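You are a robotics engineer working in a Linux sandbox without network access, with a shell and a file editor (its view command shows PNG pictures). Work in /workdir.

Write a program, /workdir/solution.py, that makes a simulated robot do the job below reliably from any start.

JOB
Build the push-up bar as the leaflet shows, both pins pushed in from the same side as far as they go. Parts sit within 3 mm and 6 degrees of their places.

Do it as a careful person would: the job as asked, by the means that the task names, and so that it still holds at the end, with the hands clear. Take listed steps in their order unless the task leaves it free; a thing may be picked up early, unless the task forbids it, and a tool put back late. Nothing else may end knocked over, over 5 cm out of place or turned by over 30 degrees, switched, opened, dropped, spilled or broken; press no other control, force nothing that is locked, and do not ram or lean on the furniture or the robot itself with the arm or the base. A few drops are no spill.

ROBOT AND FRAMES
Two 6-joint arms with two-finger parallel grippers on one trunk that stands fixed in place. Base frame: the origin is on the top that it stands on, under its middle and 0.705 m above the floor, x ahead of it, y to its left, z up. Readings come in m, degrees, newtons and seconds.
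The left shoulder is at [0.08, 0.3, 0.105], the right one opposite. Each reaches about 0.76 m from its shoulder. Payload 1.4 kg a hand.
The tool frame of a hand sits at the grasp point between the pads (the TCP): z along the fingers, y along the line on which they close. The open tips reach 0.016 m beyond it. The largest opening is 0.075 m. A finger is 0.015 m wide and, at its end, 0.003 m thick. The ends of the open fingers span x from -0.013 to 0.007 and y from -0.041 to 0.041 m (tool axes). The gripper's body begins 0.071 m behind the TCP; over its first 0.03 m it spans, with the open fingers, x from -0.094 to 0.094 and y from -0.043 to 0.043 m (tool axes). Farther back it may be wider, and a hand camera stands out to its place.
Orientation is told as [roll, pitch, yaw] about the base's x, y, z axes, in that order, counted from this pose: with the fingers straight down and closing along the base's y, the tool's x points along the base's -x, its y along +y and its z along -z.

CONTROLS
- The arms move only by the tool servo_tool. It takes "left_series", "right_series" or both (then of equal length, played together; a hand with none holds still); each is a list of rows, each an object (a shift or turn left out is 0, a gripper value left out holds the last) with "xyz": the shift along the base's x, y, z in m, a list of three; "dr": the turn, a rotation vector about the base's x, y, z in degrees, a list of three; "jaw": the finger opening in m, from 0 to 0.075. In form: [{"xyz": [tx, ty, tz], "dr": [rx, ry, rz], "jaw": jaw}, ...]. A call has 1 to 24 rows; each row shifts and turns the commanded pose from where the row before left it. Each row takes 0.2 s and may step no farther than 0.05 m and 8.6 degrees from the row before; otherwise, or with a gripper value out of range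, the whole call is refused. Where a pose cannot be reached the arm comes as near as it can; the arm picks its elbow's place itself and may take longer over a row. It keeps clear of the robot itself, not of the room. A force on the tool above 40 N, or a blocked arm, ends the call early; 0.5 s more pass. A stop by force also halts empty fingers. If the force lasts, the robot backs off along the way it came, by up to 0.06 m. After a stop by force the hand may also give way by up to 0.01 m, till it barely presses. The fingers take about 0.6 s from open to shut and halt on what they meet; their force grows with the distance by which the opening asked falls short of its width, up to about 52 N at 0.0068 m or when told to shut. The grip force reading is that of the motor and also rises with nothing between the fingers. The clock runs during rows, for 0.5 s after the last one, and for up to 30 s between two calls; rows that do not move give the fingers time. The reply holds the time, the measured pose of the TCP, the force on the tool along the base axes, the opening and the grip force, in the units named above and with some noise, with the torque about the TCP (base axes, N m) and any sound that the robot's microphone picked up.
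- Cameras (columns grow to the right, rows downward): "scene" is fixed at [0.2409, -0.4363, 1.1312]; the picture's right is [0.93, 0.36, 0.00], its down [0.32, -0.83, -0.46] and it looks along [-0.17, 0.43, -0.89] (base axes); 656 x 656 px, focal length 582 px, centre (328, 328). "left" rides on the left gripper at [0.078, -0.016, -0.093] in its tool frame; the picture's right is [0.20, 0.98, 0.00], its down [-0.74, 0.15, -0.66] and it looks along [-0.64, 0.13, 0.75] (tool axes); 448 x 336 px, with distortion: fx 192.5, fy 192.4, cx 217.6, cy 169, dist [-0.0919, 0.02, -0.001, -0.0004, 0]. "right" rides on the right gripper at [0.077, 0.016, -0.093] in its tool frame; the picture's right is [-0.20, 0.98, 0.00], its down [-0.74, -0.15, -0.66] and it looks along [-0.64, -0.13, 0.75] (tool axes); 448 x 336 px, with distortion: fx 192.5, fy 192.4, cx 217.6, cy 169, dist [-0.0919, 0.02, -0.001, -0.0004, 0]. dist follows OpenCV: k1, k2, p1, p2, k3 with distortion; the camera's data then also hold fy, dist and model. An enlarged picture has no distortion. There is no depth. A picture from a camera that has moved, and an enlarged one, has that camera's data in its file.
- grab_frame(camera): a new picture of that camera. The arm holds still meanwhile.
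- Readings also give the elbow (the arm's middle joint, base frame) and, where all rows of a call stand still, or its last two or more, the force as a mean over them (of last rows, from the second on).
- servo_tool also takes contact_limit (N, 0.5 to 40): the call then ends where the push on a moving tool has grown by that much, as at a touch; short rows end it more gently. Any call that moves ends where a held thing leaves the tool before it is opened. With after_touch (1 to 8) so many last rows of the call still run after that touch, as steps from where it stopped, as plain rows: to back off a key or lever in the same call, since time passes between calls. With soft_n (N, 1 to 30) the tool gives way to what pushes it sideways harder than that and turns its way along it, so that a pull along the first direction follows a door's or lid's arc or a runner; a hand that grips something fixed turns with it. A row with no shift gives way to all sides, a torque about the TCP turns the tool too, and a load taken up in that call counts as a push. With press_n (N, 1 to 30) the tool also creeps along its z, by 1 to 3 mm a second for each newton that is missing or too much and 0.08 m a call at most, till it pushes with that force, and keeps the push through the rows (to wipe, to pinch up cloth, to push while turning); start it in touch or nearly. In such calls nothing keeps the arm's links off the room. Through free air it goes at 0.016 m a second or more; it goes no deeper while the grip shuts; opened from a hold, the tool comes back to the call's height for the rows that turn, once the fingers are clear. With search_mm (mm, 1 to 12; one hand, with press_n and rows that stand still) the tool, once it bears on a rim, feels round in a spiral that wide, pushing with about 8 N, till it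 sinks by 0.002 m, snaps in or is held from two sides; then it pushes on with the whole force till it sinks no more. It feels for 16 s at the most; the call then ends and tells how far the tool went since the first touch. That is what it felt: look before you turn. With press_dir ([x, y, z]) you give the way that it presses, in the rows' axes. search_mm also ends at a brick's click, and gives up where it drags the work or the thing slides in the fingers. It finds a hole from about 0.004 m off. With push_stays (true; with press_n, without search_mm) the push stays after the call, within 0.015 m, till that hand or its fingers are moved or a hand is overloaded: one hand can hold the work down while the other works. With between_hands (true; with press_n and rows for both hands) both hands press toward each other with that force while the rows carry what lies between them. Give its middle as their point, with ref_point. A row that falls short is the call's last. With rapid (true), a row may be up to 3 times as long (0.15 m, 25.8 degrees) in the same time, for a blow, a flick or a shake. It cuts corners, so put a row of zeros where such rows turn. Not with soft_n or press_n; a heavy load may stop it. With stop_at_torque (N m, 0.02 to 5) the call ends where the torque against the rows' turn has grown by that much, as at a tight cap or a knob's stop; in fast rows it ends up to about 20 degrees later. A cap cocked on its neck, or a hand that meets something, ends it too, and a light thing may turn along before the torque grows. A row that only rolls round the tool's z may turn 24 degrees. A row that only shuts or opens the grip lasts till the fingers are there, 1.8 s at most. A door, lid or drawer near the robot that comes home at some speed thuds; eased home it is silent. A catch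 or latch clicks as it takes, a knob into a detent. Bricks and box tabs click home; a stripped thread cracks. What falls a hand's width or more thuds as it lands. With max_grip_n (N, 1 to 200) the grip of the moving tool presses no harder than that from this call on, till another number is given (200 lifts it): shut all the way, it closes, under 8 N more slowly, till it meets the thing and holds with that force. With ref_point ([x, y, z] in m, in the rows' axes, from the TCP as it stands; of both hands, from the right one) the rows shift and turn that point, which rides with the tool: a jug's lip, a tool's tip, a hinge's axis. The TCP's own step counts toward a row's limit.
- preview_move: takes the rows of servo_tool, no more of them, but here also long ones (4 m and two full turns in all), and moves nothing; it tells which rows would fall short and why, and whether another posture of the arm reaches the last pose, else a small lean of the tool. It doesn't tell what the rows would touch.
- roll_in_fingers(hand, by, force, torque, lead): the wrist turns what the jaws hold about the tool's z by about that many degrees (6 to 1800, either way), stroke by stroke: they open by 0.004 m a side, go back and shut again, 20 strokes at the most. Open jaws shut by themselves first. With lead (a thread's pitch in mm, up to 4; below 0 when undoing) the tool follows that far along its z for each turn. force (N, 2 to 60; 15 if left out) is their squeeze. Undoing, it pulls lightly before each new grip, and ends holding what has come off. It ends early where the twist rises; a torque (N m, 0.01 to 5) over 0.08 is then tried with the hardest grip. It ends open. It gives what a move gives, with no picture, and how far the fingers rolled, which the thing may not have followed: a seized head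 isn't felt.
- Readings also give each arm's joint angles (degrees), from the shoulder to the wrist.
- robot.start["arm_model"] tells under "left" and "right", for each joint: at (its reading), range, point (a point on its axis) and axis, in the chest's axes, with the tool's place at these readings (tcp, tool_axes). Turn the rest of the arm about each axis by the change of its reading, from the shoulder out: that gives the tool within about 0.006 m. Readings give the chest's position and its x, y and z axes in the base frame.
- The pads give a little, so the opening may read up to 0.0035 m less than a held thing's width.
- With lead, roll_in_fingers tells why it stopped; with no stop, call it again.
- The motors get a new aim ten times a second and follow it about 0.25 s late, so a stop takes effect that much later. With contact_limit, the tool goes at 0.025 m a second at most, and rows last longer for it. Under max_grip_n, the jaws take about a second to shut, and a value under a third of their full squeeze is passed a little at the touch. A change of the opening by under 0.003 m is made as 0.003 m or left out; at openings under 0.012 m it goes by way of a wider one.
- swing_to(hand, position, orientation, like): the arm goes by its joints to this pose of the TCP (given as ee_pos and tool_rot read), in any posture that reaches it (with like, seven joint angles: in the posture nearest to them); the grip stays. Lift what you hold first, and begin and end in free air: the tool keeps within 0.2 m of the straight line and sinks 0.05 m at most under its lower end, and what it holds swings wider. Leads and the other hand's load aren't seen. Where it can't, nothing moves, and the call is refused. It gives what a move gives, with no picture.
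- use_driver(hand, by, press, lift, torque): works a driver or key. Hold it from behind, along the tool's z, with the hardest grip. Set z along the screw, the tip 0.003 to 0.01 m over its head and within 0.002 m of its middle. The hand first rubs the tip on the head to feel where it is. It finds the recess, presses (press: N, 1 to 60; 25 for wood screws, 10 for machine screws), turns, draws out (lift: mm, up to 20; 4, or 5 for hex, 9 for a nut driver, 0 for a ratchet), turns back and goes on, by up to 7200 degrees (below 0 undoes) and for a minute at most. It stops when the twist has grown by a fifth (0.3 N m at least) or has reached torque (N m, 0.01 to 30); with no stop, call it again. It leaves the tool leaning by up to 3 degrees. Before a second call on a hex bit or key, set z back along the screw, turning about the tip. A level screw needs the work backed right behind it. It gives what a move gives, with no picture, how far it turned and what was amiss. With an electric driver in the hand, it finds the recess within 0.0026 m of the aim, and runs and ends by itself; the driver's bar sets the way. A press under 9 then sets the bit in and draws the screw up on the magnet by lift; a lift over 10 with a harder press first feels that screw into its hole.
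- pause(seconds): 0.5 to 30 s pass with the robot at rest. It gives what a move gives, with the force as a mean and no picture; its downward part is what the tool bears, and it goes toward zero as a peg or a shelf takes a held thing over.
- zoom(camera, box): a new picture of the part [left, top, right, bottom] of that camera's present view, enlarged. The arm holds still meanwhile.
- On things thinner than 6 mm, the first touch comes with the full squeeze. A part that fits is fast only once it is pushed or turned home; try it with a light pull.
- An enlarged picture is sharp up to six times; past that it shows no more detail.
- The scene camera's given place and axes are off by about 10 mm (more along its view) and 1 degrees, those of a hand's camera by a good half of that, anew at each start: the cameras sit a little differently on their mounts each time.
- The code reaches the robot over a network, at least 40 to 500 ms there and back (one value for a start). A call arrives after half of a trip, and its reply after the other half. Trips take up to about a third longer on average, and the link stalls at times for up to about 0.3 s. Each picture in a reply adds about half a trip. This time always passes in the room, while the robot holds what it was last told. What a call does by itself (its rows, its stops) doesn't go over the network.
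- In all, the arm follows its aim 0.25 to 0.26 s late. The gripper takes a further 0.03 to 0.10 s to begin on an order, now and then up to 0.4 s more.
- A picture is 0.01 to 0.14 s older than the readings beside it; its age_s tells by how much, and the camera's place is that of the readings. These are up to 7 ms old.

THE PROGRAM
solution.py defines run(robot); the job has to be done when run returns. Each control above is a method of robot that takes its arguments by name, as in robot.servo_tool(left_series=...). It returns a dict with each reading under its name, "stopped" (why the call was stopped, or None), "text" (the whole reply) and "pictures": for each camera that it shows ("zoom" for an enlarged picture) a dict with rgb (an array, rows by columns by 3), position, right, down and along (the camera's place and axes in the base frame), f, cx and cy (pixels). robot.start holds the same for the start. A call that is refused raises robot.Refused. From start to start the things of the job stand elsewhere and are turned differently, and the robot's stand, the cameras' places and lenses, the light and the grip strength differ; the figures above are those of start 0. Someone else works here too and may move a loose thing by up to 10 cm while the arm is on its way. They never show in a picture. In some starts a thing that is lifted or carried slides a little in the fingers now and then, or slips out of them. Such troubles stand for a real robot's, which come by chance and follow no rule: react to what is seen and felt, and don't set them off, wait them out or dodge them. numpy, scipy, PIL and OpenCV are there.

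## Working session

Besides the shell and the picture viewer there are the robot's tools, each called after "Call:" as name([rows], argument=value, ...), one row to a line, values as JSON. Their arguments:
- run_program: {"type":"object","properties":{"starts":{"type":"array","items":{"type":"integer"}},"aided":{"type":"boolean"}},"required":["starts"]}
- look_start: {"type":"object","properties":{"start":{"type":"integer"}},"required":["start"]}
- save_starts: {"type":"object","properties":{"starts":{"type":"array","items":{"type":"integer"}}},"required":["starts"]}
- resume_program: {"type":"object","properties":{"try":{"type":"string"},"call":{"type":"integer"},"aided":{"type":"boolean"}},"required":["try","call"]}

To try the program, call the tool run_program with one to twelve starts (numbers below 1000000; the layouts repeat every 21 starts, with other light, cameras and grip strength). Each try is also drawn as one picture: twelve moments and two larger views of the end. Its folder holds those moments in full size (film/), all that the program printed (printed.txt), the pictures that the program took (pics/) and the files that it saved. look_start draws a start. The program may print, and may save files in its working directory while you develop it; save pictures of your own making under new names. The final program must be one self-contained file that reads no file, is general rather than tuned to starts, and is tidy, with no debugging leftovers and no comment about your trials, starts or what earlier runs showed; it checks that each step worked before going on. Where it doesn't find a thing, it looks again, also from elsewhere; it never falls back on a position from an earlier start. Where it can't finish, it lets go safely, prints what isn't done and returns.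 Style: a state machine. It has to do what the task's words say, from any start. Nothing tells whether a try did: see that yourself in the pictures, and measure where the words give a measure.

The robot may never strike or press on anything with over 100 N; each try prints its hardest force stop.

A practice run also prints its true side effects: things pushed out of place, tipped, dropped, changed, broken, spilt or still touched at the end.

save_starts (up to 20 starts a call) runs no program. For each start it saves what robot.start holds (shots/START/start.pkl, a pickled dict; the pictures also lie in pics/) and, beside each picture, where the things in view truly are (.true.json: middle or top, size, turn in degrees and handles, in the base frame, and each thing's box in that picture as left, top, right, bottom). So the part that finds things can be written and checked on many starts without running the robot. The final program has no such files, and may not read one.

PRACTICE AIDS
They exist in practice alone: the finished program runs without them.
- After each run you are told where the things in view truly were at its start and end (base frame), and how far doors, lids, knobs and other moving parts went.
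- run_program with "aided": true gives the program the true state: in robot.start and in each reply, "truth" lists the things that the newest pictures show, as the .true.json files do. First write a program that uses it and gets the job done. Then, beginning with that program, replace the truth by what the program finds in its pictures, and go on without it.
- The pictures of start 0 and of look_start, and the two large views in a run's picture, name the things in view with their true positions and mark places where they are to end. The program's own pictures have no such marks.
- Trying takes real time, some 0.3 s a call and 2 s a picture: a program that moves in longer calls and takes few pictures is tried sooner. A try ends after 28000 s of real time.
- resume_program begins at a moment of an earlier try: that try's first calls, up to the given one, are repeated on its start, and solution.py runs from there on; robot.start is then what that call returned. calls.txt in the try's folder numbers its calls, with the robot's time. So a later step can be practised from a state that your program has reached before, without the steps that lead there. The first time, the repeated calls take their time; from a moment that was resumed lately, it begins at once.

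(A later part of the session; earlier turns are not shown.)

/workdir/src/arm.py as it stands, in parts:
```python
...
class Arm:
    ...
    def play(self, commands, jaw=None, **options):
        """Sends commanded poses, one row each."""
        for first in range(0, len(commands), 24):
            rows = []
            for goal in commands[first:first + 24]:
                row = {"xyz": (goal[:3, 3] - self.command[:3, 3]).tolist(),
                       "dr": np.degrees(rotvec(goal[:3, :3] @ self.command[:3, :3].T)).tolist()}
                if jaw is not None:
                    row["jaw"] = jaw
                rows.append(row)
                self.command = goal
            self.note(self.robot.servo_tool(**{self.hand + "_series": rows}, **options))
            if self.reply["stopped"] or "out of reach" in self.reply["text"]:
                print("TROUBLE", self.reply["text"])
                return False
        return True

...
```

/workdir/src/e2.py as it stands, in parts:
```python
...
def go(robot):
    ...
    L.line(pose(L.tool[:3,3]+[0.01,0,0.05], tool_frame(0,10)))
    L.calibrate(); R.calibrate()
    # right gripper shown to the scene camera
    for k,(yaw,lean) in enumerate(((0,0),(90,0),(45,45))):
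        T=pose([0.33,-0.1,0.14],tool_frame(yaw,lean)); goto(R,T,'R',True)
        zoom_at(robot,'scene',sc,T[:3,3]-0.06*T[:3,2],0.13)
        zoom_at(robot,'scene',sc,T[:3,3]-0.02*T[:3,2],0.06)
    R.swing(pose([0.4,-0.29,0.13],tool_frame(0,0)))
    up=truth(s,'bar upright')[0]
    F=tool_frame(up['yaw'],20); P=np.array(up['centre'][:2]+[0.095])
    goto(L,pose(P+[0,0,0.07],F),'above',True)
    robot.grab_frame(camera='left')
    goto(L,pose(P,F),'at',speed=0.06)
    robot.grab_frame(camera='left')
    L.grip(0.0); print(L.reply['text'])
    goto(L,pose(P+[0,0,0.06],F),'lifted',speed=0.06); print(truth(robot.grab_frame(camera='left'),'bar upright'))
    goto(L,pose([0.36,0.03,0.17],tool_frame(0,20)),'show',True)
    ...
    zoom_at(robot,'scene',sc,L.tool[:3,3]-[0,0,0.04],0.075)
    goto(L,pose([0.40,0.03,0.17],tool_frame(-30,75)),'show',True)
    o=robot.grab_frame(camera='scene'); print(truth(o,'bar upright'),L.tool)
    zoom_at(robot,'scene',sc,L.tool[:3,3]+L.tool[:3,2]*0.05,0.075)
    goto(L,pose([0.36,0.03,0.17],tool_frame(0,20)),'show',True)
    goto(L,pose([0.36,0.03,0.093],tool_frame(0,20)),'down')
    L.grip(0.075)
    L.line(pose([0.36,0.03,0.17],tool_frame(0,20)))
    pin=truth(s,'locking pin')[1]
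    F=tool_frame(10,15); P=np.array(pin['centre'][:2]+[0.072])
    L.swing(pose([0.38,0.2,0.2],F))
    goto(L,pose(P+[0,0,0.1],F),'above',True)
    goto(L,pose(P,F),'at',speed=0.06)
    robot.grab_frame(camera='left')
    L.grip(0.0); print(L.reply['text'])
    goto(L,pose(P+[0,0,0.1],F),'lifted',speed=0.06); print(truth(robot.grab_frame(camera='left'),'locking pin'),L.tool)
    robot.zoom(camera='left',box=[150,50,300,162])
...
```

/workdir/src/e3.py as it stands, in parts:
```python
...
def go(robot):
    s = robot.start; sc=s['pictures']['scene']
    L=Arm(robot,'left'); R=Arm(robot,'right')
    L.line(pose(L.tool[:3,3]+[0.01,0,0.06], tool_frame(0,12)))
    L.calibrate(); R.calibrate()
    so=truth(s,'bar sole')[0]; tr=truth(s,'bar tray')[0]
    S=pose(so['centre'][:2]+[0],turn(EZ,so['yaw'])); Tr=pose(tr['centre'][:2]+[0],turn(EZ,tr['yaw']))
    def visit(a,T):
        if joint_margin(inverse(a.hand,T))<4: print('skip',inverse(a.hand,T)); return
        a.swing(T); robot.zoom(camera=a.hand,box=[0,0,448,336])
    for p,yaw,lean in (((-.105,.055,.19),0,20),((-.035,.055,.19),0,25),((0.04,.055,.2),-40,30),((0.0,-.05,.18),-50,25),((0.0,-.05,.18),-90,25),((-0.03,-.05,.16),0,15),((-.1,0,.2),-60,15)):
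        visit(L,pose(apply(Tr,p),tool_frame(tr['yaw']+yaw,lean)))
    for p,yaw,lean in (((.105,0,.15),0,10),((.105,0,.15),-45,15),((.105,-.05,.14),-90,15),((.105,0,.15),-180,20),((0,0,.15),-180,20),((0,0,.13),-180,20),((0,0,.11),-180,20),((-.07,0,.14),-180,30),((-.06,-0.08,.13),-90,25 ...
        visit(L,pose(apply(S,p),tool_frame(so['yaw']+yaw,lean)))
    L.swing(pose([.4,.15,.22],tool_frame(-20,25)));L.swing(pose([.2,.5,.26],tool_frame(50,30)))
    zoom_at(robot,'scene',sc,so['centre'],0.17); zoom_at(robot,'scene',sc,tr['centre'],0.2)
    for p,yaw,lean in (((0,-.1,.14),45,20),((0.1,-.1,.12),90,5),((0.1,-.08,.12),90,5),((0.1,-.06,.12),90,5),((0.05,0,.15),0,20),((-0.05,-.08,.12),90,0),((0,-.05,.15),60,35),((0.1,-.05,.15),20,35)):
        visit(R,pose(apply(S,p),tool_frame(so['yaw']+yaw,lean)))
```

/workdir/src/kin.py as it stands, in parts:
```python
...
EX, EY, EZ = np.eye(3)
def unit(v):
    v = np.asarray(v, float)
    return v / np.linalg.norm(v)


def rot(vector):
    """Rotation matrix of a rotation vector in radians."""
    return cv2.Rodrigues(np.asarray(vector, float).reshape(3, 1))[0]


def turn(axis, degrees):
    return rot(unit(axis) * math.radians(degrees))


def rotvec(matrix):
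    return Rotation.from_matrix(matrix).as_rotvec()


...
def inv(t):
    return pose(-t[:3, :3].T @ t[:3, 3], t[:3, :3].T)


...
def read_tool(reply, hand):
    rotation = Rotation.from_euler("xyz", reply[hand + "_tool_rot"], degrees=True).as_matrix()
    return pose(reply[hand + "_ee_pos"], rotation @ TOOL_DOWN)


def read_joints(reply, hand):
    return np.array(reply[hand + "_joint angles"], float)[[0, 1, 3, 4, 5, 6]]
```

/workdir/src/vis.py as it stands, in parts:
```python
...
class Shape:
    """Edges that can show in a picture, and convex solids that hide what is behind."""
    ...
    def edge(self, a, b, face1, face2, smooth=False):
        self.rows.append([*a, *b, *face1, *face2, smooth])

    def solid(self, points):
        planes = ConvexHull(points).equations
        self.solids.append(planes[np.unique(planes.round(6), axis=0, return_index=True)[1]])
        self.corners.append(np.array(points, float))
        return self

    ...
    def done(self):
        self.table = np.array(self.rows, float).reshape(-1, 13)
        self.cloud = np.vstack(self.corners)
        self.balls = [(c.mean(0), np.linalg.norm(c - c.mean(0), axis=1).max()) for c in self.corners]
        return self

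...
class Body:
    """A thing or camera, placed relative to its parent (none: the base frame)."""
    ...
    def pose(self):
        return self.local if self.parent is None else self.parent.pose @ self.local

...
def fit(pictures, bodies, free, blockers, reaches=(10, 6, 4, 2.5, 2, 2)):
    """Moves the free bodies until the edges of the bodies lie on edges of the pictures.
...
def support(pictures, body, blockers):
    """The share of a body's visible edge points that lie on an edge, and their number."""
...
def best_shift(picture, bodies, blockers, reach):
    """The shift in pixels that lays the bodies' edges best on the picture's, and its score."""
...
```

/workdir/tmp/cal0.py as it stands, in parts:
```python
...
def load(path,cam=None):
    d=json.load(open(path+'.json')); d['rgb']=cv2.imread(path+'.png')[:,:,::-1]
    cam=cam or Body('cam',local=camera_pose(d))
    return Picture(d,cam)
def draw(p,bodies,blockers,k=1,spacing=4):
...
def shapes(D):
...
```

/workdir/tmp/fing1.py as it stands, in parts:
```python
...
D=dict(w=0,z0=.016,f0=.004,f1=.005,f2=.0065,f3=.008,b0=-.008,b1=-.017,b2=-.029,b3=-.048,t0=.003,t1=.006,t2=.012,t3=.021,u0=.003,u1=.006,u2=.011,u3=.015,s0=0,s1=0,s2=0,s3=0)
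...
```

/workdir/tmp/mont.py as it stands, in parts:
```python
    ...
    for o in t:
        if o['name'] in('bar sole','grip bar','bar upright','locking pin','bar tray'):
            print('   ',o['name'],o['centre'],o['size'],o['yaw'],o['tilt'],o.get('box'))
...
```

```bash
cd /workdir; cat tmp/cal0.py tmp/cal2.py tmp/fing1.py tmp/reach.py tmp/lay.py tmp/grid.py; python -c "
import pickle; print(pickle.load(open('tmp/D.pkl','rb')))"; ls runs/007_start2 runs/007_start2/pics | head -80
```

```text
exec(open('src/kin.py').read()); exec(open('src/vis.py').read())
import json,pickle,sys
from scipy.optimize import least_squares
np.set_printoptions(precision=4,suppress=True,linewidth=200)
def load(path,cam=None):
    d=json.load(open(path+'.json')); d['rgb']=cv2.imread(path+'.png')[:,:,::-1]
    cam=cam or Body('cam',local=camera_pose(d))
    return Picture(d,cam)
def draw(p,bodies,blockers,k=1,spacing=4):
    im=cv2.resize(np.ascontiguousarray(p.rgb[:,:,::-1]),None,fx=k,fy=k,interpolation=cv2.INTER_CUBIC)
    for b in bodies:
        pts,ways=p.outline(b,blockers,spacing)
        if not len(pts): continue
        px,n=p.normals(b,pts,ways); off,c=p.edges_near(px,n,3)
        for (u,v),o,cc in zip(px,off,c):
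            cv2.circle(im,(int(round(((u+.5)*k-.5)*16)),int(round(((v+.5)*k-.5)*16))),14,(0,255,0) if abs(o)<1.2 and cc>FAINT else (255,0,255),-1,cv2.LINE_AA,4)
    return im
D=dict(sx=.105,sl=.021,sw=.031,L=.27,W=.1,H=.024,
  uh=.098,ux=.03,uy=.05,slot=.018,floor=.063,ch=.005,cw=.004,iw=.004,ih=.005,tc=.0015,hz=.081,hr=.0045,tl=.018,tx=.02,ty=.03,
  br=.018,bl=.088,et=.016,eh=.016,bh=.005,bL=.12,bx=.105,
  pr=.009,ph=.016,pc=.0015,sr=.004,pl=.058,
  rl=.12,rw=.056,rz=.021,rx=-.07,ry=.055,cr=.0115,cz=.028,p1=.04,p2=.105,ci=.006,
  TL=.3,TW=.22,TR=.02,TZ=.012)
def shapes(D):
    g=type('G',(),D); S={}
    s=Shape().block((g.L,g.W),-g.H,0)
    for e in(-1,1): s.opening(rectangle(g.sl,g.sw),pose([e*g.sx,0,0]))
    S['sole']=s.done()
    w,i=g.uy/2,g.slot/2
    cheek=[(w,g.uh-g.ch),(w-g.cw,g.uh),(i+g.iw,g.uh),(i,g.uh-g.ih),(i,g.floor)]
    s=Shape().prism([(-w,0),(w,0)]+cheek+[(-y,z) for y,z in cheek[::-1]],-g.ux/2,g.ux/2,ALONG_X,solid=False)
    s.solid([[x,y,z] for x in(-g.ux/2,g.ux/2) for y in(-w,w) for z in(0,g.floor)])
    for e in(-1,1):
        s.solid([[x,e*y,z] for x in(-g.ux/2,g.ux/2) for y,z in cheek[:4]+[(i,g.floor-.01),(w,g.floor-.01)]])
        s.opening(circle(g.hr),facing_y(e,w,0,g.hz))
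    s.block((g.tx,g.ty),-g.tl+g.tc,0,caps=(0,)); s.opening(rectangle(g.tx-2*g.tc,g.ty-2*g.tc),pose([0,0,-g.tl],turn(EX,180)))
    S['up']=s.done()
    s=Shape().lathe([(g.br,-g.bl),(g.br,g.bl)],ALONG_X)
    for e in(-1,1):
        s.block((g.bL-g.bl,g.et),-g.eh,g.eh,at=(e*(g.bL+g.bl)/2,0))
        for f in(-1,1): s.opening(circle(g.bh),facing_y(f,g.et/2,e*g.bx,0))
    S['bar']=s.done()
    S['pin']=Shape().lathe([(g.pr,0),(g.pr,g.ph-g.pc),(g.pr-g.pc,g.ph)]).lathe([(g.sr,-g.pl),(g.sr,0)],rims=(0,)).done()
    s=Shape().block((g.rl,g.rw),.004,g.rz,at=(g.rx,g.ry))
    for x in(g.p1,g.p2): s.lathe([(g.cr,.004),(g.cr,g.cz)],pose([x,g.ry,0])).opening(circle(g.ci),pose([x,g.ry,g.cz]))
    s.opening(rounded(g.TL,g.TW,g.TR),pose([0,0,g.TZ]))
    S['tray']=s.done()
    return S
def dimfit(D,keys,groups,reaches,verbose=True):
    """groups: list of (pictures, bodies(with .kind), free dict)"""
    D=dict(D)
    for reach in reaches:
        S=shapes(D); dS={}
        for k in keys:
            E=dict(D); E[k]+=1e-5; dS[k]=shapes(E)
        order=[b for g in groups for b in g[2]]; n=6*len(order)+len(keys)
        M=np.zeros((n,n)); v=np.zeros(n)
        for g in groups:
            for b,s in g[2].items():
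                k=6*order.index(b); M[range(k,k+6),range(k,k+6)]+=1/np.array(s)**2
        M[range(n-len(keys),n),range(n-len(keys),n)]+=1/.003**2
        for g in groups:
            pics,bodies,free=g[:3]
            for b in bodies: b.shape=S[b.name]
            bl=[(b,-.0002) for b in bodies]+(g[3] if len(g)>3 else [])
            for p in pics:
                for b in bodies:
                    pts,ways=p.outline(b,bl,4)
                    if not len(pts): continue
                    ids,sh=p.debug
                    px,nn=p.normals(b,pts,ways); off,c=p.edges_near(px,nn,reach)
                    w=(c>FAINT)*c/(c+10)/(1+(off/(.4*reach))**2)**2
                    W=apply(b.pose,pts); px,dep=p.project(W)
                    gr=(np.c_[nn*p.f,-((px-p.centre)*nn).sum(1)]/dep[:,None])@p.camera.pose[:3,:3].T
                    R=np.zeros((len(W),n))
                    for sign,ch in((1,b.chain()),(-1,p.camera.chain())):
                        for l in ch:
                            if l in free:
                                k=6*order.index(l); T=l.pose
                                R[:,k:k+3]+=sign*gr@T[:3,:3]; R[:,k+3:k+6]+=sign*np.cross(W-T[:3,3],gr)@T[:3,:3]
                    for j,k in enumerate(keys):
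                        t=dS[k][b.name].table[ids]; q=t[:,:3]+sh[:,None]*(t[:,3:6]-t[:,:3])
                        R[:,n-len(keys)+j]=(((q-pts)/1e-5)@b.pose[:3,:3].T*gr).sum(1)
                    M+=R.T@(R*w[:,None]); v+=R.T@(off*w)
        st=np.linalg.solve(M,v)
        for i,b in enumerate(order): b.local=b.local@pose(st[6*i:6*i+3],rot(st[6*i+3:6*i+6]))
        for j,k in enumerate(keys): D[k]+=st[n-len(keys)+j]
    sd=np.sqrt(np.diag(np.linalg.inv(M)))[n-len(keys):]
    if verbose: print(' '.join('%s=%.2f(%.2f)'%(k,D[k]*1000,s*1000) for k,s in zip(keys,sd)))
    return D
def undist(d,k=1.0):
    K=np.array([[d['f'],0,d['cx']-.5],[0,d['fy'],d['cy']-.5],[0,0,1]]); h,w=d['rgb'].shape[:2]
    f=d['f']*k*.92; N=np.array([[f,0,w*k/2-.5],[0,f,h*k/2-.5],[0,0,1]])
    m=cv2.initUndistortRectifyMap(K,np.array(d['dist']),None,N,(int(w*k),int(h*k)),cv2.CV_32FC1)
    return dict(d,rgb=cv2.remap(d['rgb'],m[0],m[1],cv2.INTER_CUBIC),f=f,cx=w*k/2,cy=h*k/2)
exec(open('tmp/cal0.py').read())
D.update(hz=.078,floor=.06,uh=.0995,slot=.015,et=.014,rw=.054,ph=.017,rz=.02,cr=.012,pc=.002,eh=.018,bh=.0048)
S=shapes(D); groups=[]
for r,tr in(('runs/004_start10/pics/',[(.2,.026,45),(.474,.278,48),(.514,.241,48),(.362,.238,48),(.409,.29,46),(.46,.345,48),(.504,.393,48)]),
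            ('runs/004_start0/pics/',[(.178,-.058,48),(.41,.211,33),(.44,.164,33),(.292,.2,33),(.351,.238,33),(.414,.278,33),(.469,.314,33)])):
    p0=load(r+'000_scene'); cam=p0.camera
    ps=[load(r+'%03d_zoom'%k,cam) for k in range(2,8)]
    B=[Body(n,S[n],pose([x,y,z],turn(EZ,a))) for n,z,(x,y,a) in zip(['sole','tray','bar','up','up','pin','pin'],[.024,0,.022,.023,.023,.062,.062],tr)]
    bl=[(b,-.0002) for b in B]
    sh,sc=best_shift(p0,B,bl,30)
    cam.local=cam.local@pose(rotation=rot([sh[1]/p0.f,-sh[0]/p0.f,0]))
    fit([p0],B,{cam:[.02]*3+[.03]*3},bl,(4,3,2,2))
    fit(ps,B,{cam:[.02]*3+[.03]*3},bl,(10,6,4,3))
    e=1e-6; flat=[.001,.001,e,e,e,.01]
    free={cam:[.005]*3+[.005]*3,B[0]:[e]*6,B[1]:flat,B[2]:[.001,.001,e,.01,e,.01],B[3]:[.001,.001,.0003,e,e,.01],B[4]:[.001,.001,.0003,e,e,.01],B[5]:[.001,.001,e,.02,.02,e],B[6]:[.001,.001,e,.02,.02,e]}
    groups.append((ps,B,free))
keys=[k for k in D if k not in('L','W','tl','tx','ty','pl','H')]
D=dimfit(D,keys,groups,(8,8,6,6,4,4,3,3,2,2))
pickle.dump(D,open('tmp/D.pkl','wb'))
for g in groups:
    for b in g[1][2:]: print(b.name,(inv(g[1][1].pose)@b.pose)[:3,3]*1000,np.degrees(rotvec((inv(g[1][1].pose)@b.pose)[:3,:3])))
S=shapes(D)
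for g in groups:
    for b in g[1]: b.shape=S[b.name]

r='runs/006_start10/pics/'
cam=groups[0][0][0].camera; G=[]
for nm,T in(('053_zoom',pose([.36,.035,.135],turn(EZ,2)@turn(EY,1))),('060_zoom',pose([.419,.022,.135],turn(EZ,-28)@turn(EY,-51)))):
    p=load(r+nm,cam); b=Body('up',S['up'],T@pose([0,0,-.04])); bl=[(b,-.0002)]
    fit([p],[b],{b:[.002]*3+[.03]*3},bl,(15,10,8,6,4,3,2,2)); G.append(([p],[b],{b:[.001]*3+[.01]*3}))
D=dimfit(D,['tl','tx','ty','tc','uh','ch','cw','iw','ih','slot','uy','ux'],G,(8,6,4,4,3,3,2,2))
S=shapes(D)
for g in G: g[1][0].shape=S['up']
ims=[draw(g[0][k],g[1],[(b,-.0002) for b in g[1]]) for g,k in((groups[0],2),(groups[0],3),(G[0],0),(G[1],0))]

cv2.imwrite('tmp/a.png',np.vstack([np.hstack(ims[:2]),np.hstack(ims[2:4])]))
exec(open('tmp/cal0.py').read())
ZS=None
def shapes(D):
    s=Shape()
    for e in(-1,1):
        w=.0375+D['w']
        secs=[np.array([[D['f%d'%k],e*w,z],[D['f%d'%k]-D['s%d'%k],e*(w+D['t%d'%k]),z],[D['b%d'%k],e*(w+D['u%d'%k]),z],[D['b%d'%k],e*w,z]]) for k,z in enumerate((D['z0'],0.0,-.02,-.04))]
        for k in range(3):
            a,b=secs[k],secs[k+1]; c=(a.mean(0)+b.mean(0))/2; ns=[]
            for i in range(4):
                j=(i+1)%4; n=unit(np.cross(a[j]-b[i],b[j]-a[i])); ns.append(n*np.sign(n@((a[i]+a[j]+b[i]+b[j])/4-c)))
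            for i in range(4):
                s.edge(a[i],b[i],ns[i-1],ns[i],True)
                if k==0: s.edge(a[i],a[(i+1)%4],ns[i],EZ,True)
            s.solid(np.vstack([a,b]))
    return {'fing':s.done()}
D=dict(w=0,z0=.016,f0=.004,f1=.005,f2=.0065,f3=.008,b0=-.008,b1=-.017,b2=-.029,b3=-.048,t0=.003,t1=.006,t2=.012,t3=.021,u0=.003,u1=.006,u2=.011,u3=.015,s0=0,s1=0,s2=0,s3=0)
S=shapes(D); G=[]; NOM={}
for h in('left','right'):
    for i in range(20):
        s=pickle.load(open(f'shots/{i}/start.pkl','rb')); d=undist(s['pictures'][h],1.5)
        C=inv(read_tool(s,h))@camera_pose(d); cam=Body('c',local=C.copy()); p=Picture(d,cam); b=Body('fing',S['fing']); bl=[(b,-.0005)]
        sh,sc=best_shift(p,[b],bl,22)
        cam.local=cam.local@pose([-sh[0]/p.f*.115,-sh[1]/p.f*.115,0])
        fit([p],[b],{cam:[.004]*3+[.008]*3},bl,(8,6,4,3))
        G.append(([p],[b],{cam:[.002]*3+[.003]*3},[],C,h))
r='runs/006_start10/pics/'; cam=Body('c',local=pickle.load(open('tmp/cam10.pkl','rb'))); H=[]
for k,(yaw,lean) in zip((12,19,26),((0,0),(90,0),(45,45))):
    ps=[load(r+'%03d_zoom'%j,cam) for j in (k,k+1)]
    b=Body('fing',S['fing'],pose([.33,-.1,.14],turn(EZ,yaw)@turn(EY,-lean)@TOOL_DOWN)); bl=[(b,-.0005)]
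    if k>12:
        pass
        fit(ps,[b],{b:[.003]*3+[.03]*3},bl,(20,15,15,10,8,6)); H.append((ps,[b],{b:[.001]*3+[.01]*3}))
keys=[k for k in D if k not in('z0','w') and k[0]!='s']
for it in range(3):
    D=dimfit(D,keys,G+H,(5,4,3,3) if it<2 else (2,2,2))
    for h in('left','right'):
        off=np.array([np.r_[g[0][0].camera.local[:3,3]-g[4][:3,3],np.degrees(rotvec(g[0][0].camera.local[:3,:3]@g[4][:3,:3].T))/1000] for g in G if g[5]==h])*1000
        print(h,'mean',off.mean(0),'sd',off.std(0))
print(np.round([support(g[0],g[1][0],[(g[1][0],-.0005)])[0] for g in G],2))
print({k:round(v,4) for k,v in D.items()})
ims=[cv2.resize(draw(g[0][j],g[1],[(g[1][0],-.0005)]),(672,504 if j==0 else 672))[:504] for g,j in((G[0],0),(G[25],0),(H[0],1),(H[1],1))]
cv2.imwrite('tmp/a.png',np.vstack([np.hstack(ims[:2]),np.hstack(ims[2:4])]))
exec(open('src/kin.py').read()); exec(open('tmp/lay.py').read())
np.set_printoptions(precision=2,suppress=True,linewidth=200)
LAY=layouts()
def seg_pt(a,b,p):
    t=np.clip((p-a)@(b-a)/((b-a)@(b-a)),0,1); return np.linalg.norm(a+t*(b-a)-p)
def clear(hand,T):
    q=inverse(hand,T)
    if q is None: return -90,0
    _,(sh,el,en,wr)=forward(hand,q)
    balls=[(apply(T,[0.0775,-0.0167*SIDE[hand],-0.1]),0.025),(apply(T,[-0.044,0,-0.11]),0.04),(apply(T,[-0.02,0.05,-0.075]),0.02),(apply(T,[-0.02,-0.05,-0.075]),0.02),(wr,0.05),(en,0.045)]
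    c=1
    for p,r in balls:
        c=min(c,p[2]-r,math.hypot(p[0],p[1])-r-0.025, seg_pt(arm_foot(hand),sh,p)-r-0.045, seg_pt(sh,el,p)-r-0.035)
    c=min(c,seg_pt(el[:2],en[:2],np.zeros(2))-0.06)
    return joint_margin(q),c
def pin_tool(p,d,alpha,phi):
    # pin dir d = cos a z + sin a x ; phi=0: tool above the pin
    up=turn(d,phi)@EZ; a=math.radians(abs(alpha))
    z=math.cos(a)*d-math.sin(a)*up; x=np.sign(alpha)*(math.sin(a)*d+math.cos(a)*up)
    return pose(p,np.array([x,np.cross(z,x),z]).T)
if __name__=='__main__':
  for hand,side in(('right',1),('left',1),('left',-1)):
    print(hand,side)
    for alpha in(-120,-105,-90,-75,-60,-45,-30,-1,1,30,45,60,75,90,105,120):
        res=[]
        for L in LAY:
            S=L['bar sole'][0]; d=side*S[:3,1]; w=[]
            for e in(-1,1):
                c=apply(S,[0.105*e,0,0.094]); best=(-99,0)
                for phi in range(-90,91,15):
                    m=[clear(hand,pin_tool(c-k*d,d,alpha,phi)) for k in(0.033,0.105)]
                    sc=min(min(a,b*1000) for a,b in m)
                    sc=min(sc,12)-abs(phi)*1e-3
                    if sc>best[0]: best=(sc,phi)
                w.append(best)
            res.append(w)
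        res=np.array(res)
        print(alpha,'ok far',(res[:,0,0]>5).sum(),'near',(res[:,1,0]>5).sum(),'phi',res[:,0,1].astype(int) if (res[:,:,0]>5).sum()>36 else '',res[:,1,1].astype(int) if (res[:,:,0]>5).sum()>36 else '')
import json,glob
def layouts():
    out=[]
    for i in range(21):
        try: t=json.load(open(f'/workdir/shots/{i}/pics/000_scene.true.json'))['things']
        except FileNotFoundError: continue
        d={}
        for o in t:
            if 'yaw' in o: d.setdefault(o['name'],[]).append(pose(o['centre'],turn(EZ,o['yaw'])))
        out.append(d)
    return out
import sys,cv2,numpy as np
out=sys.argv[1]; n=int(sys.argv[2]); w=int(sys.argv[3]); fs=sys.argv[4:]
ims=[]
for f in fs:
    im=cv2.imread(f); h=int(round(im.shape[0]*w/im.shape[1])); im=cv2.resize(im,(w,h),interpolation=cv2.INTER_AREA if w<im.shape[1] else cv2.INTER_CUBIC)
    cv2.putText(im,f.split('/')[-1][:-4],(4,14),0,0.5,(0,255,0),1); ims.append(im)
H=max(i.shape[0] for i in ims)
ims=[np.vstack([i,np.zeros((H-i.shape[0],w,3),np.uint8)]) for i in ims]
while len(ims)%n: ims.append(np.zeros_like(ims[0]))
cv2.imwrite(out,np.vstack([np.hstack(ims[k:k+n]) for k in range(0,len(ims),n)]))
{'sx': np.float64(0.10516131168251788), 'sl': np.float64(0.02087288082142064), 'sw': np.float64(0.030936925071468717), 'L': 0.27, 'W': 0.1, 'H': 0.024, 'uh': np.float64(0.0997991835211688), 'ux': np.float64(0.029650683266358262), 'uy': np.float64(0.04966443936925846), 'slot': np.float64(0.015110850545798839), 'floor': np.float64(0.06028106567916851), 'ch': np.float64(0.005593907368316786), 'cw': np.float64(0.00275521564433572), 'iw': np.float64(0.0034128389722139258), 'ih': np.float64(0.005588725171718787), 'tc': np.float64(0.0015), 'hz': np.float64(0.07792290539442828), 'hr': np.float64(0.004808362336431904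), 'tl': 0.018, 'tx': 0.02, 'ty': 0.03, 'br': np.float64(0.017844910608341806), 'bl': np.float64(0.08859143121075053), 'et': np.float64(0.013308486205839489), 'eh': np.float64(0.018210762371829475), 'bh': np.float64(0.0052881749244688804), 'bL': np.float64(0.12012712104809464), 'bx': np.float64(0.10515714414097511), 'pr': np.float64(0.009050231226171967), 'ph': np.float64(0.017077844255814826), 'pc': np.float64(0.00202615754859749), 'sr': np.float64(0.004018685251147837), 'pl': 0.058, 'rl': np.float64(0.11992292680531057), 'rw': np.float64(0.053686964703239894), 'rz': np.float64(0.020116222284816798), 'rx': np.float64(-0.0701629727009601), 'ry': np.float64(0.05370077657606929), 'cr': np.float64(0.012088189220041583), 'cz': np.float64(0.027952260104200283), 'p1': np.float64(0.040145264286302634), 'p2': np.float64(0.10530739225006794), 'ci': np.float64(0.006823489963695835), 'TL': np.float64(0.30096238422202554), 'TW': np.float64(0.21796423616373783), 'TR': np.float64(0.02137681616968629), 'TZ': np.float64(0.010863942933599631)}
runs/007_start2:
calls.txt
film
film.png
log.pkl
pics
printed.txt
solution.py

runs/007_start2/pics:
000_left.json
000_left.png
000_right.json
000_right.png
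000_scene.json
000_scene.png
009_zoom.json
009_zoom.png
011_zoom.json
011_zoom.png
014_zoom.json
014_zoom.png
016_zoom.json
016_zoom.png
019_zoom.json
019_zoom.png
021_zoom.json
021_zoom.png
024_zoom.json
024_zoom.png
026_zoom.json
026_zoom.png
029_zoom.json
029_zoom.png
031_zoom.json
031_zoom.png
034_zoom.json
034_zoom.png
036_zoom.json
036_zoom.png
038_zoom.json
038_zoom.png
041_zoom.json
041_zoom.png
044_zoom.json
044_zoom.png
046_zoom.json
046_zoom.png
048_zoom.json
048_zoom.png
052_zoom.json
052_zoom.png
053_zoom.json
053_zoom.png
056_zoom.json
056_zoom.png
059_zoom.json
059_zoom.png
061_zoom.json
061_zoom.png
```

View /workdir/start0/pics/000_scene.png

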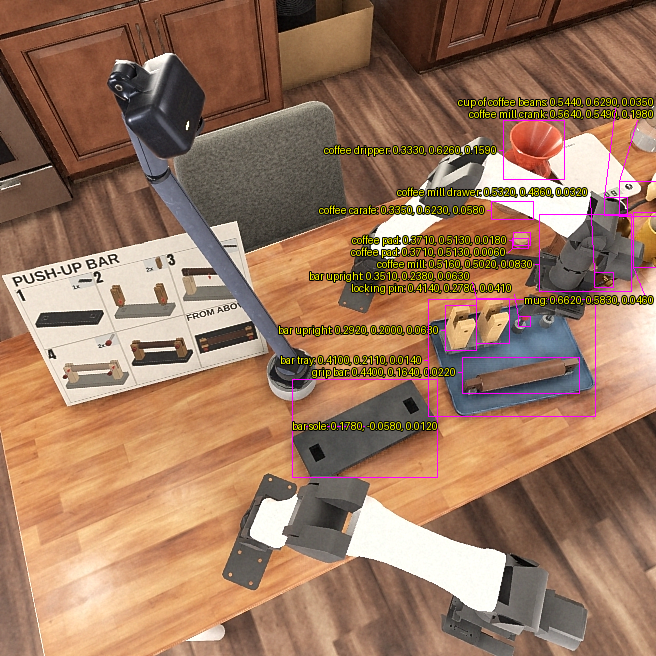

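```bash
cd /workdir; python tmp/grid.py tmp/a.png 4 448 runs/007_start2/pics/0{09,11,14,16,19,21,24,26,29,31,34,36,38,41,44,46}_zoom.png; python tmp/grid.py tmp/b.png 4 448 runs/007_start2/pics/0{48,52,53,56,59,61}_zoom.png runs/007_start2/pics/06[2-9]_zoom.png runs/007_start2/pics/07*_zoom.png runs/007_start2/pics/000_scene.png; cat runs/007_start2/printed.txt | head -20
```

```text
calib left [ 0.0214 -0.273  -0.0631 -0.1439 -0.0981  0.0486] [0.3745 1.4682 0.9524 1.2392 1.3346 0.8944]
calib right [ 0.0627 -0.3079 -0.1285 -0.1513  0.0203  0.105 ] [0.3708 1.55   0.9679 1.0525 1.0277 1.1873]
skip [ 11.3579  44.1609  33.5599  93.8356 102.4431  55.4358]
skip [ 29.2316  -5.1652 102.7064  84.7699  99.7319 103.4283]
skip [ 48.8773  37.2223  50.5581  85.165   71.2376 -68.9558]
skip None
skip None
skip None
skip [ 48.9852  32.0066  58.8396  85.6718  55.1516 -83.9216][ WARN:0@0.052] global loadsave.cpp:275 findDecoder imread_('runs/007_start2/pics/06[2-9]_zoom.png'): can't open/read file: check file path/integrity
Traceback (most recent call last):
  File "/workdir/tmp/grid.py", line 5, in <module>
    im=cv2.imread(f); h=int(round(im.shape[0]*w/im.shape[1])); im=cv2.resize(im,(w,h),interpolation=cv2.INTER_AREA if w<im.shape[1] else cv2.INTER_CUBIC)
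                                  ^^^^^^^^
AttributeError: 'NoneType' object has no attribute 'shape'
```

View /workdir/tmp/a.png

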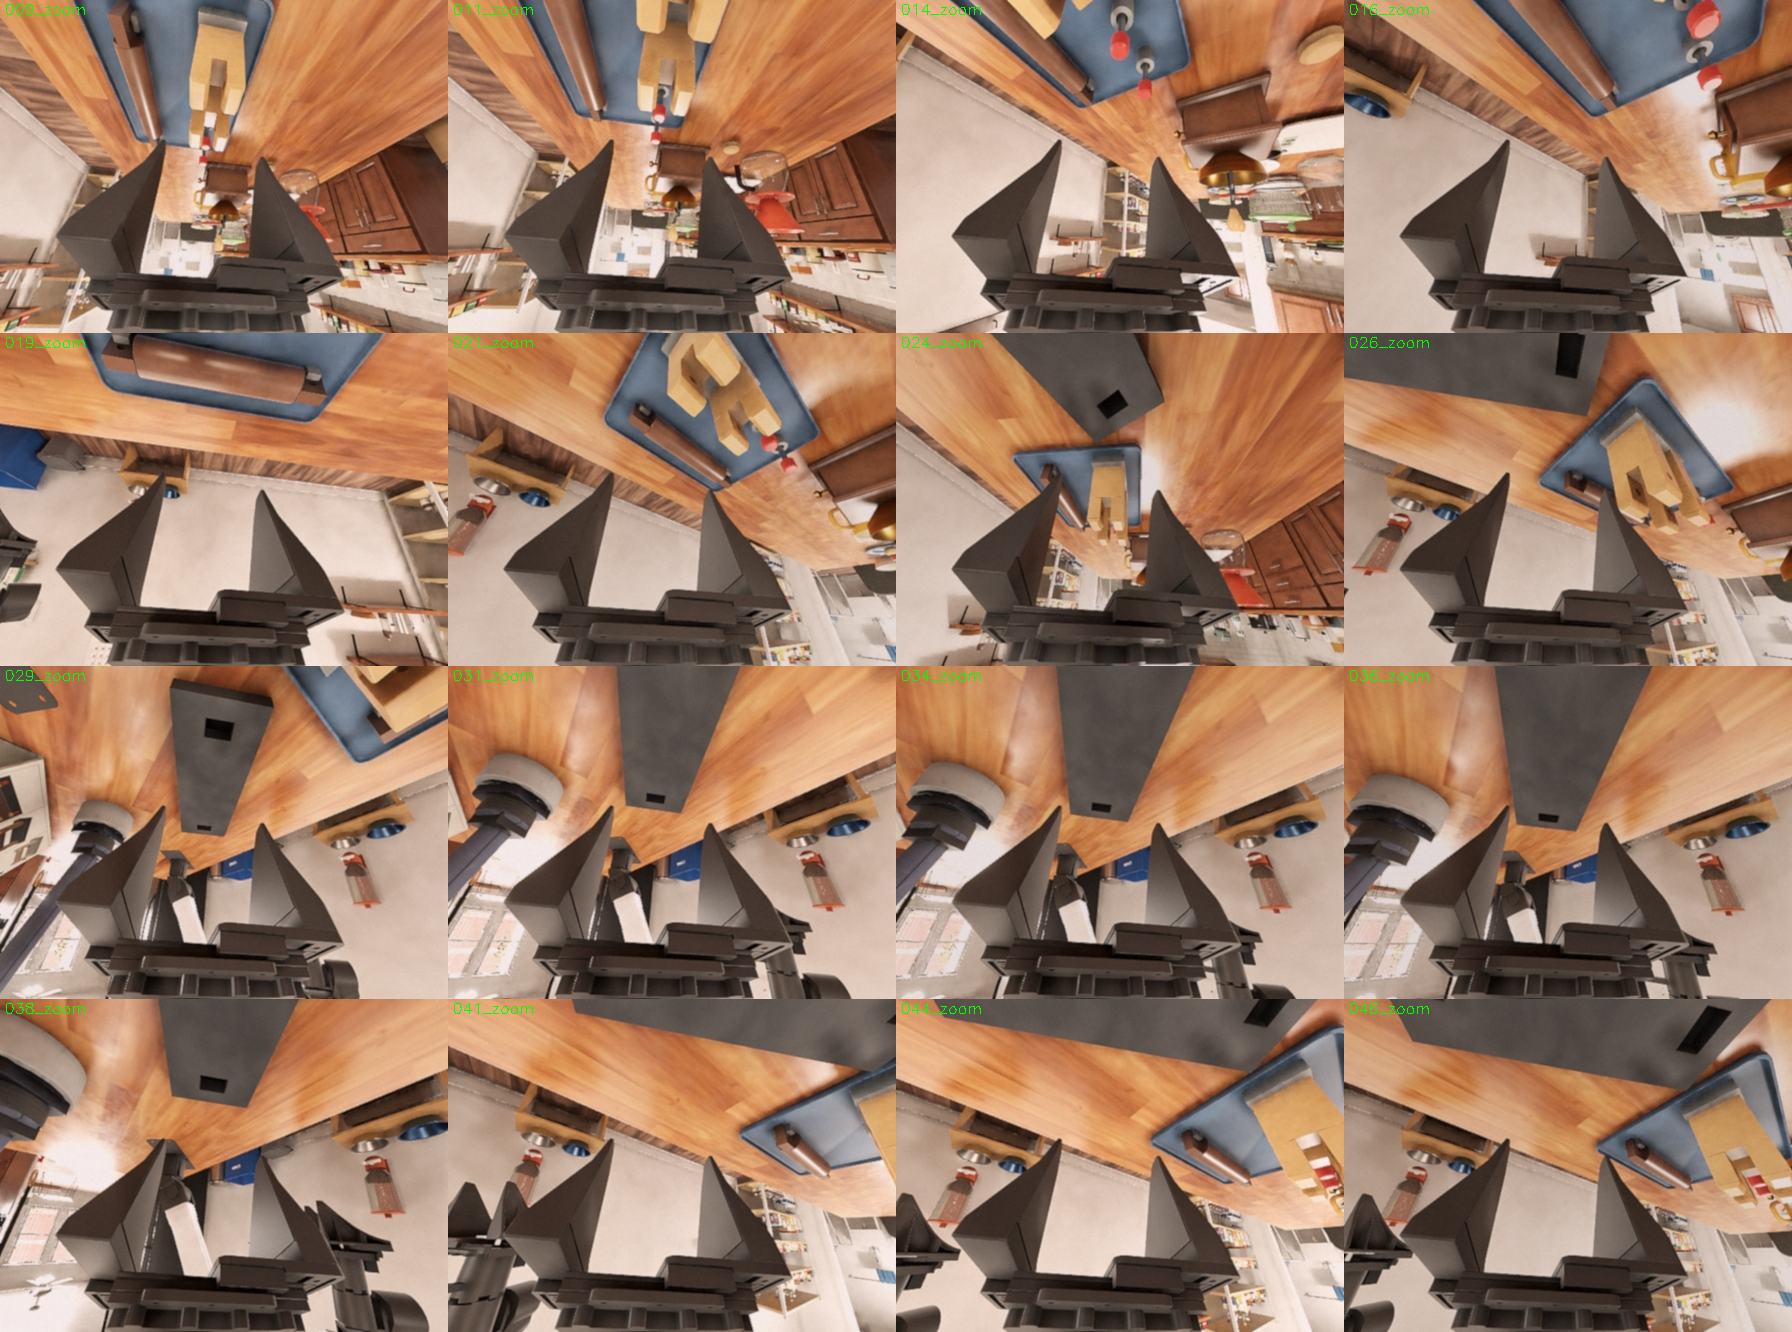

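View /workdir/tmp/b.png

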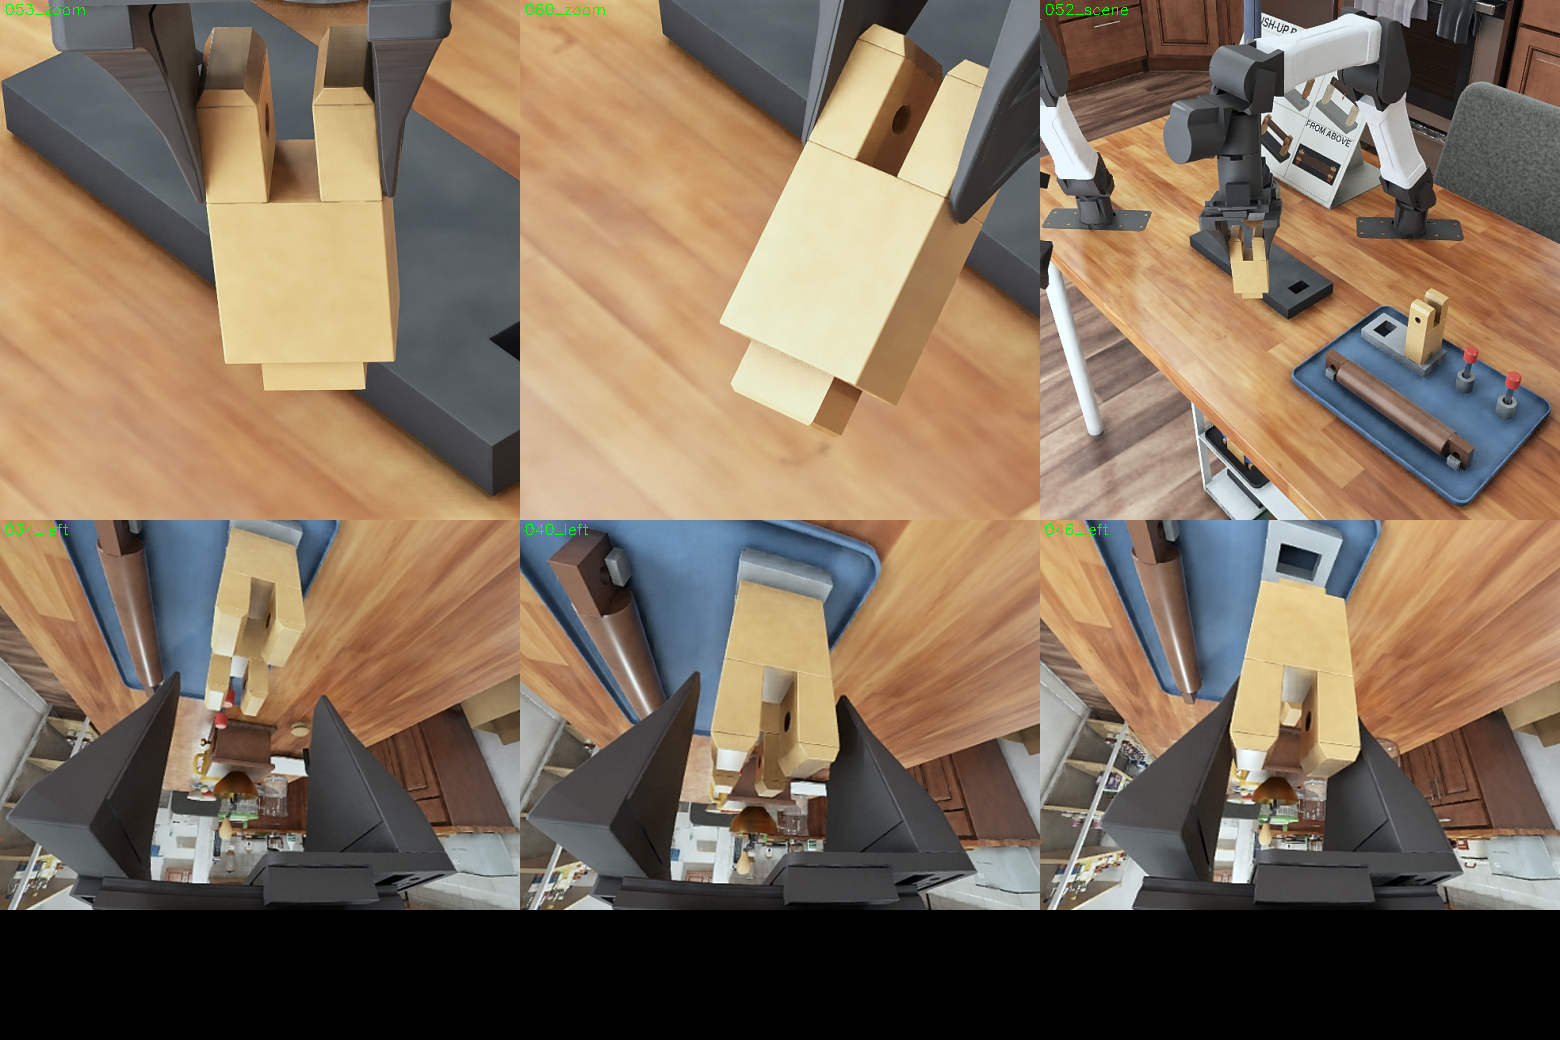

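```bash
cd /workdir; cat > tmp/an7.py <<'EOF'
exec(open('tmp/cal0.py').read())
D=pickle.load(open('tmp/D.pkl','rb')); D.update(tl=.016,tc=0.0001,ry=.055)
S=shapes(D)
FD=dict(f=(.0057,.0068,.0085,.0089),b=(-.0047,-.0184,-.0316,-.0453),t=(.0029,.0047,.0087,.0168),u=(.0026,.006,.0118,.02))
def fingers(w):
    s=Shape()
    for e in(-1,1):
        secs=[np.array([[FD['f'][k],e*w,z],[FD['f'][k],e*(w+FD['t'][k]),z],[FD['b'][k],e*(w+FD['u'][k]),z],[FD['b'][k],e*w,z]]) for k,z in enumerate((.016,0.0,-.02,-.04))]
        for k in range(3):
            a,b=secs[k],secs[k+1]; c=(a.mean(0)+b.mean(0))/2; ns=[]
            for i in range(4):
                j=(i+1)%4; n=unit(np.cross(a[j]-b[i],b[j]-a[i])); ns.append(n*np.sign(n@((a[i]+a[j]+b[i]+b[j])/4-c)))
            for i in range(4):
                s.edge(a[i],b[i],ns[i-1],ns[i],True)
                if k==0: s.edge(a[i],a[(i+1)%4],ns[i],EZ,True)
            s.solid(np.vstack([a,b]))
    s.solid([[x,y,z] for x in(-.09,.02) for y in(-.065,.065) for z in(-.04,-.15)])
    return s.done()
FS=fingers(.0375)
def world(tr):
    B=[]
    for o in tr:
        n={'bar sole':'sole','bar tray':'tray','grip bar':'bar','bar upright':'up','locking pin':'pin'}.get(o['name'])
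        if n:
            z={'sole':.024,'tray':0,'bar':.022,'up':.022,'pin':.061}[n]
            B.append(Body(n,S[n],pose(o['centre'][:2]+[z],turn(EZ,o.get('yaw',0)))))
    return B
if __name__=='__main__':
  OUT={}
  for st in(2,3,14):
    r='runs/007_start%d/'%st; log=pickle.load(open(r+'log.pkl','rb'))
    B=world(log[0][2]['truth']); print([b.name for b in B]); bl=[(b,-.0002) for b in B]
    p0=load(r+'pics/000_scene'); cam=p0.camera
    ps=[load(r+'pics/%03d_zoom'%(i+1),cam) for i,(n,kw,rep) in enumerate(log) if n=='zoom' and kw['camera']=='scene']
    sh,sc=best_shift(p0,B,bl,30)
    cam.local=cam.local@pose(rotation=rot([sh[1]/p0.f,-sh[0]/p0.f,0]))
    fit([p0],B,{cam:[.02]*3+[.03]*3},bl,(4,3,2,2))
    fit(ps,B,{cam:[.02]*3+[.03]*3},bl,(10,6,4,3))
    e=1e-6; free={cam:[.005]*3+[.005]*3}
    for b in B: free[b]=[.0004,.0004,e,e,e,.006] if b.name in('sole','tray') else [.001,.001,.001,.01,.01,.01]
    fit(ps,B,free,bl,(4,3,2,2))
    print([round(support(ps,b,bl)[0],2) for b in B])
    out=[]; ims=[]; corr={'left':np.eye(4),'right':np.eye(4)}
    for i,(n,kw,rep) in enumerate(log):
        if n=='servo_tool': last=rep
        if n=='zoom' and kw['camera']!='scene':
            h=kw['camera']; T=read_tool(last,h); p=load(r+'pics/%03d_zoom'%(i+1)); C0=p.camera.pose.copy()
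            M=inv(T)@C0; tool=Body('tool',FS,T@corr[h]); p.camera.parent=tool; p.camera.local=M
            b2=bl+[(tool,.003)]
            sh,sc=best_shift(p,B,b2,24)
            C=p.camera.pose@pose(rotation=rot([sh[1]/p.f,-sh[0]/p.f,0])); tool.local=C@inv(M)
            sd=fit([p],B,{tool:[.01]*3+[.08]*3},b2,(10,8,8,6,6,4,4,3,2,2))[tool]
            su=[support([p],b,b2) for b in B]; tot=sum(n for _,n in su); su=sum(a*n for a,n in su)/max(tot,1)
            E=inv(T)@tool.local
            print(h,i+1,'sup %.2f %3d'%(su,tot),'dp base',(tool.local[:3,3]-T[:3,3]).round(4)*1000,'dR tool',np.degrees(rotvec(E[:3,:3])).round(2),'sd',(sd[:3]*1000).round(1),'q',read_joints(last,h).round())
            out.append((h,T,tool.local.copy(),M,su,sd,read_joints(last,h)))
            ims.append(draw(p,B,b2)[:330])
    OUT[st]=out
    while len(ims)%4: ims.append(ims[0]*0)
    cv2.imwrite('tmp/m%d.png'%st,np.vstack([np.hstack(ims[k:k+4]) for k in range(0,len(ims),4)]))
  pickle.dump(OUT,open('tmp/an7.pkl','wb'))
EOF
time python tmp/an7.py
```

```text
['sole', 'bar', 'up', 'pin', 'up', 'pin', 'tray']Traceback (most recent call last):
  File "/workdir/tmp/an7.py", line 34, in <module>
    ps=[load(r+'pics/%03d_zoom'%(i+1),cam) for i,(n,kw,rep) in enumerate(log) if n=='zoom' and kw['camera']=='scene']
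        ~~~~^^^^^^^^^^^^^^^^^^^^^^^^^^^^^^
  File "<string>", line 6, in load
FileNotFoundError: [Errno 2] No such file or directory: 'runs/007_start2/pics/043_zoom.json'

real	0m0.526s
user	0m0.577s
sys	0m0.053s
```

```bash
cd /workdir; head -30 runs/007_start2/calls.txt | cut -c1-150; python - <<'EOF'
import pickle
log=pickle.load(open('runs/007_start2/log.pkl','rb'))
print([(i,n) for i,(n,kw,r) in enumerate(log) if n=='zoom'])
EOF
```

```text
1 1.9 s servo_tool
2 3.5 s servo_tool
3 5.2 s servo_tool
4 6.8 s servo_tool
5 8.6 s servo_tool
6 11.9 s servo_tool
7 12.2 s zoom
8 14.4 s servo_tool
9 14.8 s zoom
10 18.0 s servo_tool
11 18.3 s zoom
12 20.7 s servo_tool
13 21.0 s zoom
14 24.0 s servo_tool
15 24.4 s zoom
16 27.1 s servo_tool
17 27.4 s zoom
18 31.1 s servo_tool
19 31.4 s zoom
20 34.5 s servo_tool
21 34.9 s zoom
22 39.4 s servo_tool
23 39.7 s zoom
24 42.1 s servo_tool
25 42.5 s zoom
26 44.5 s servo_tool
27 44.8 s zoom
28 46.8 s servo_tool
29 47.1 s zoom
30 49.3 s servo_tool
[(7, 'zoom'), (9, 'zoom'), (11, 'zoom'), (13, 'zoom'), (15, 'zoom'), (17, 'zoom'), (19, 'zoom'), (21, 'zoom'), (23, 'zoom'), (25, 'zoom'), (27, 'zoom'), (29, 'zoom'), (31, 'zoom'), (33, 'zoom'), (35, 'zoom'), (37, 'zoom'), (39, 'zoom'), (42, 'zoom'), (43, 'zoom'), (45, 'zoom'), (47, 'zoom'), (49, 'zoom')]
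```

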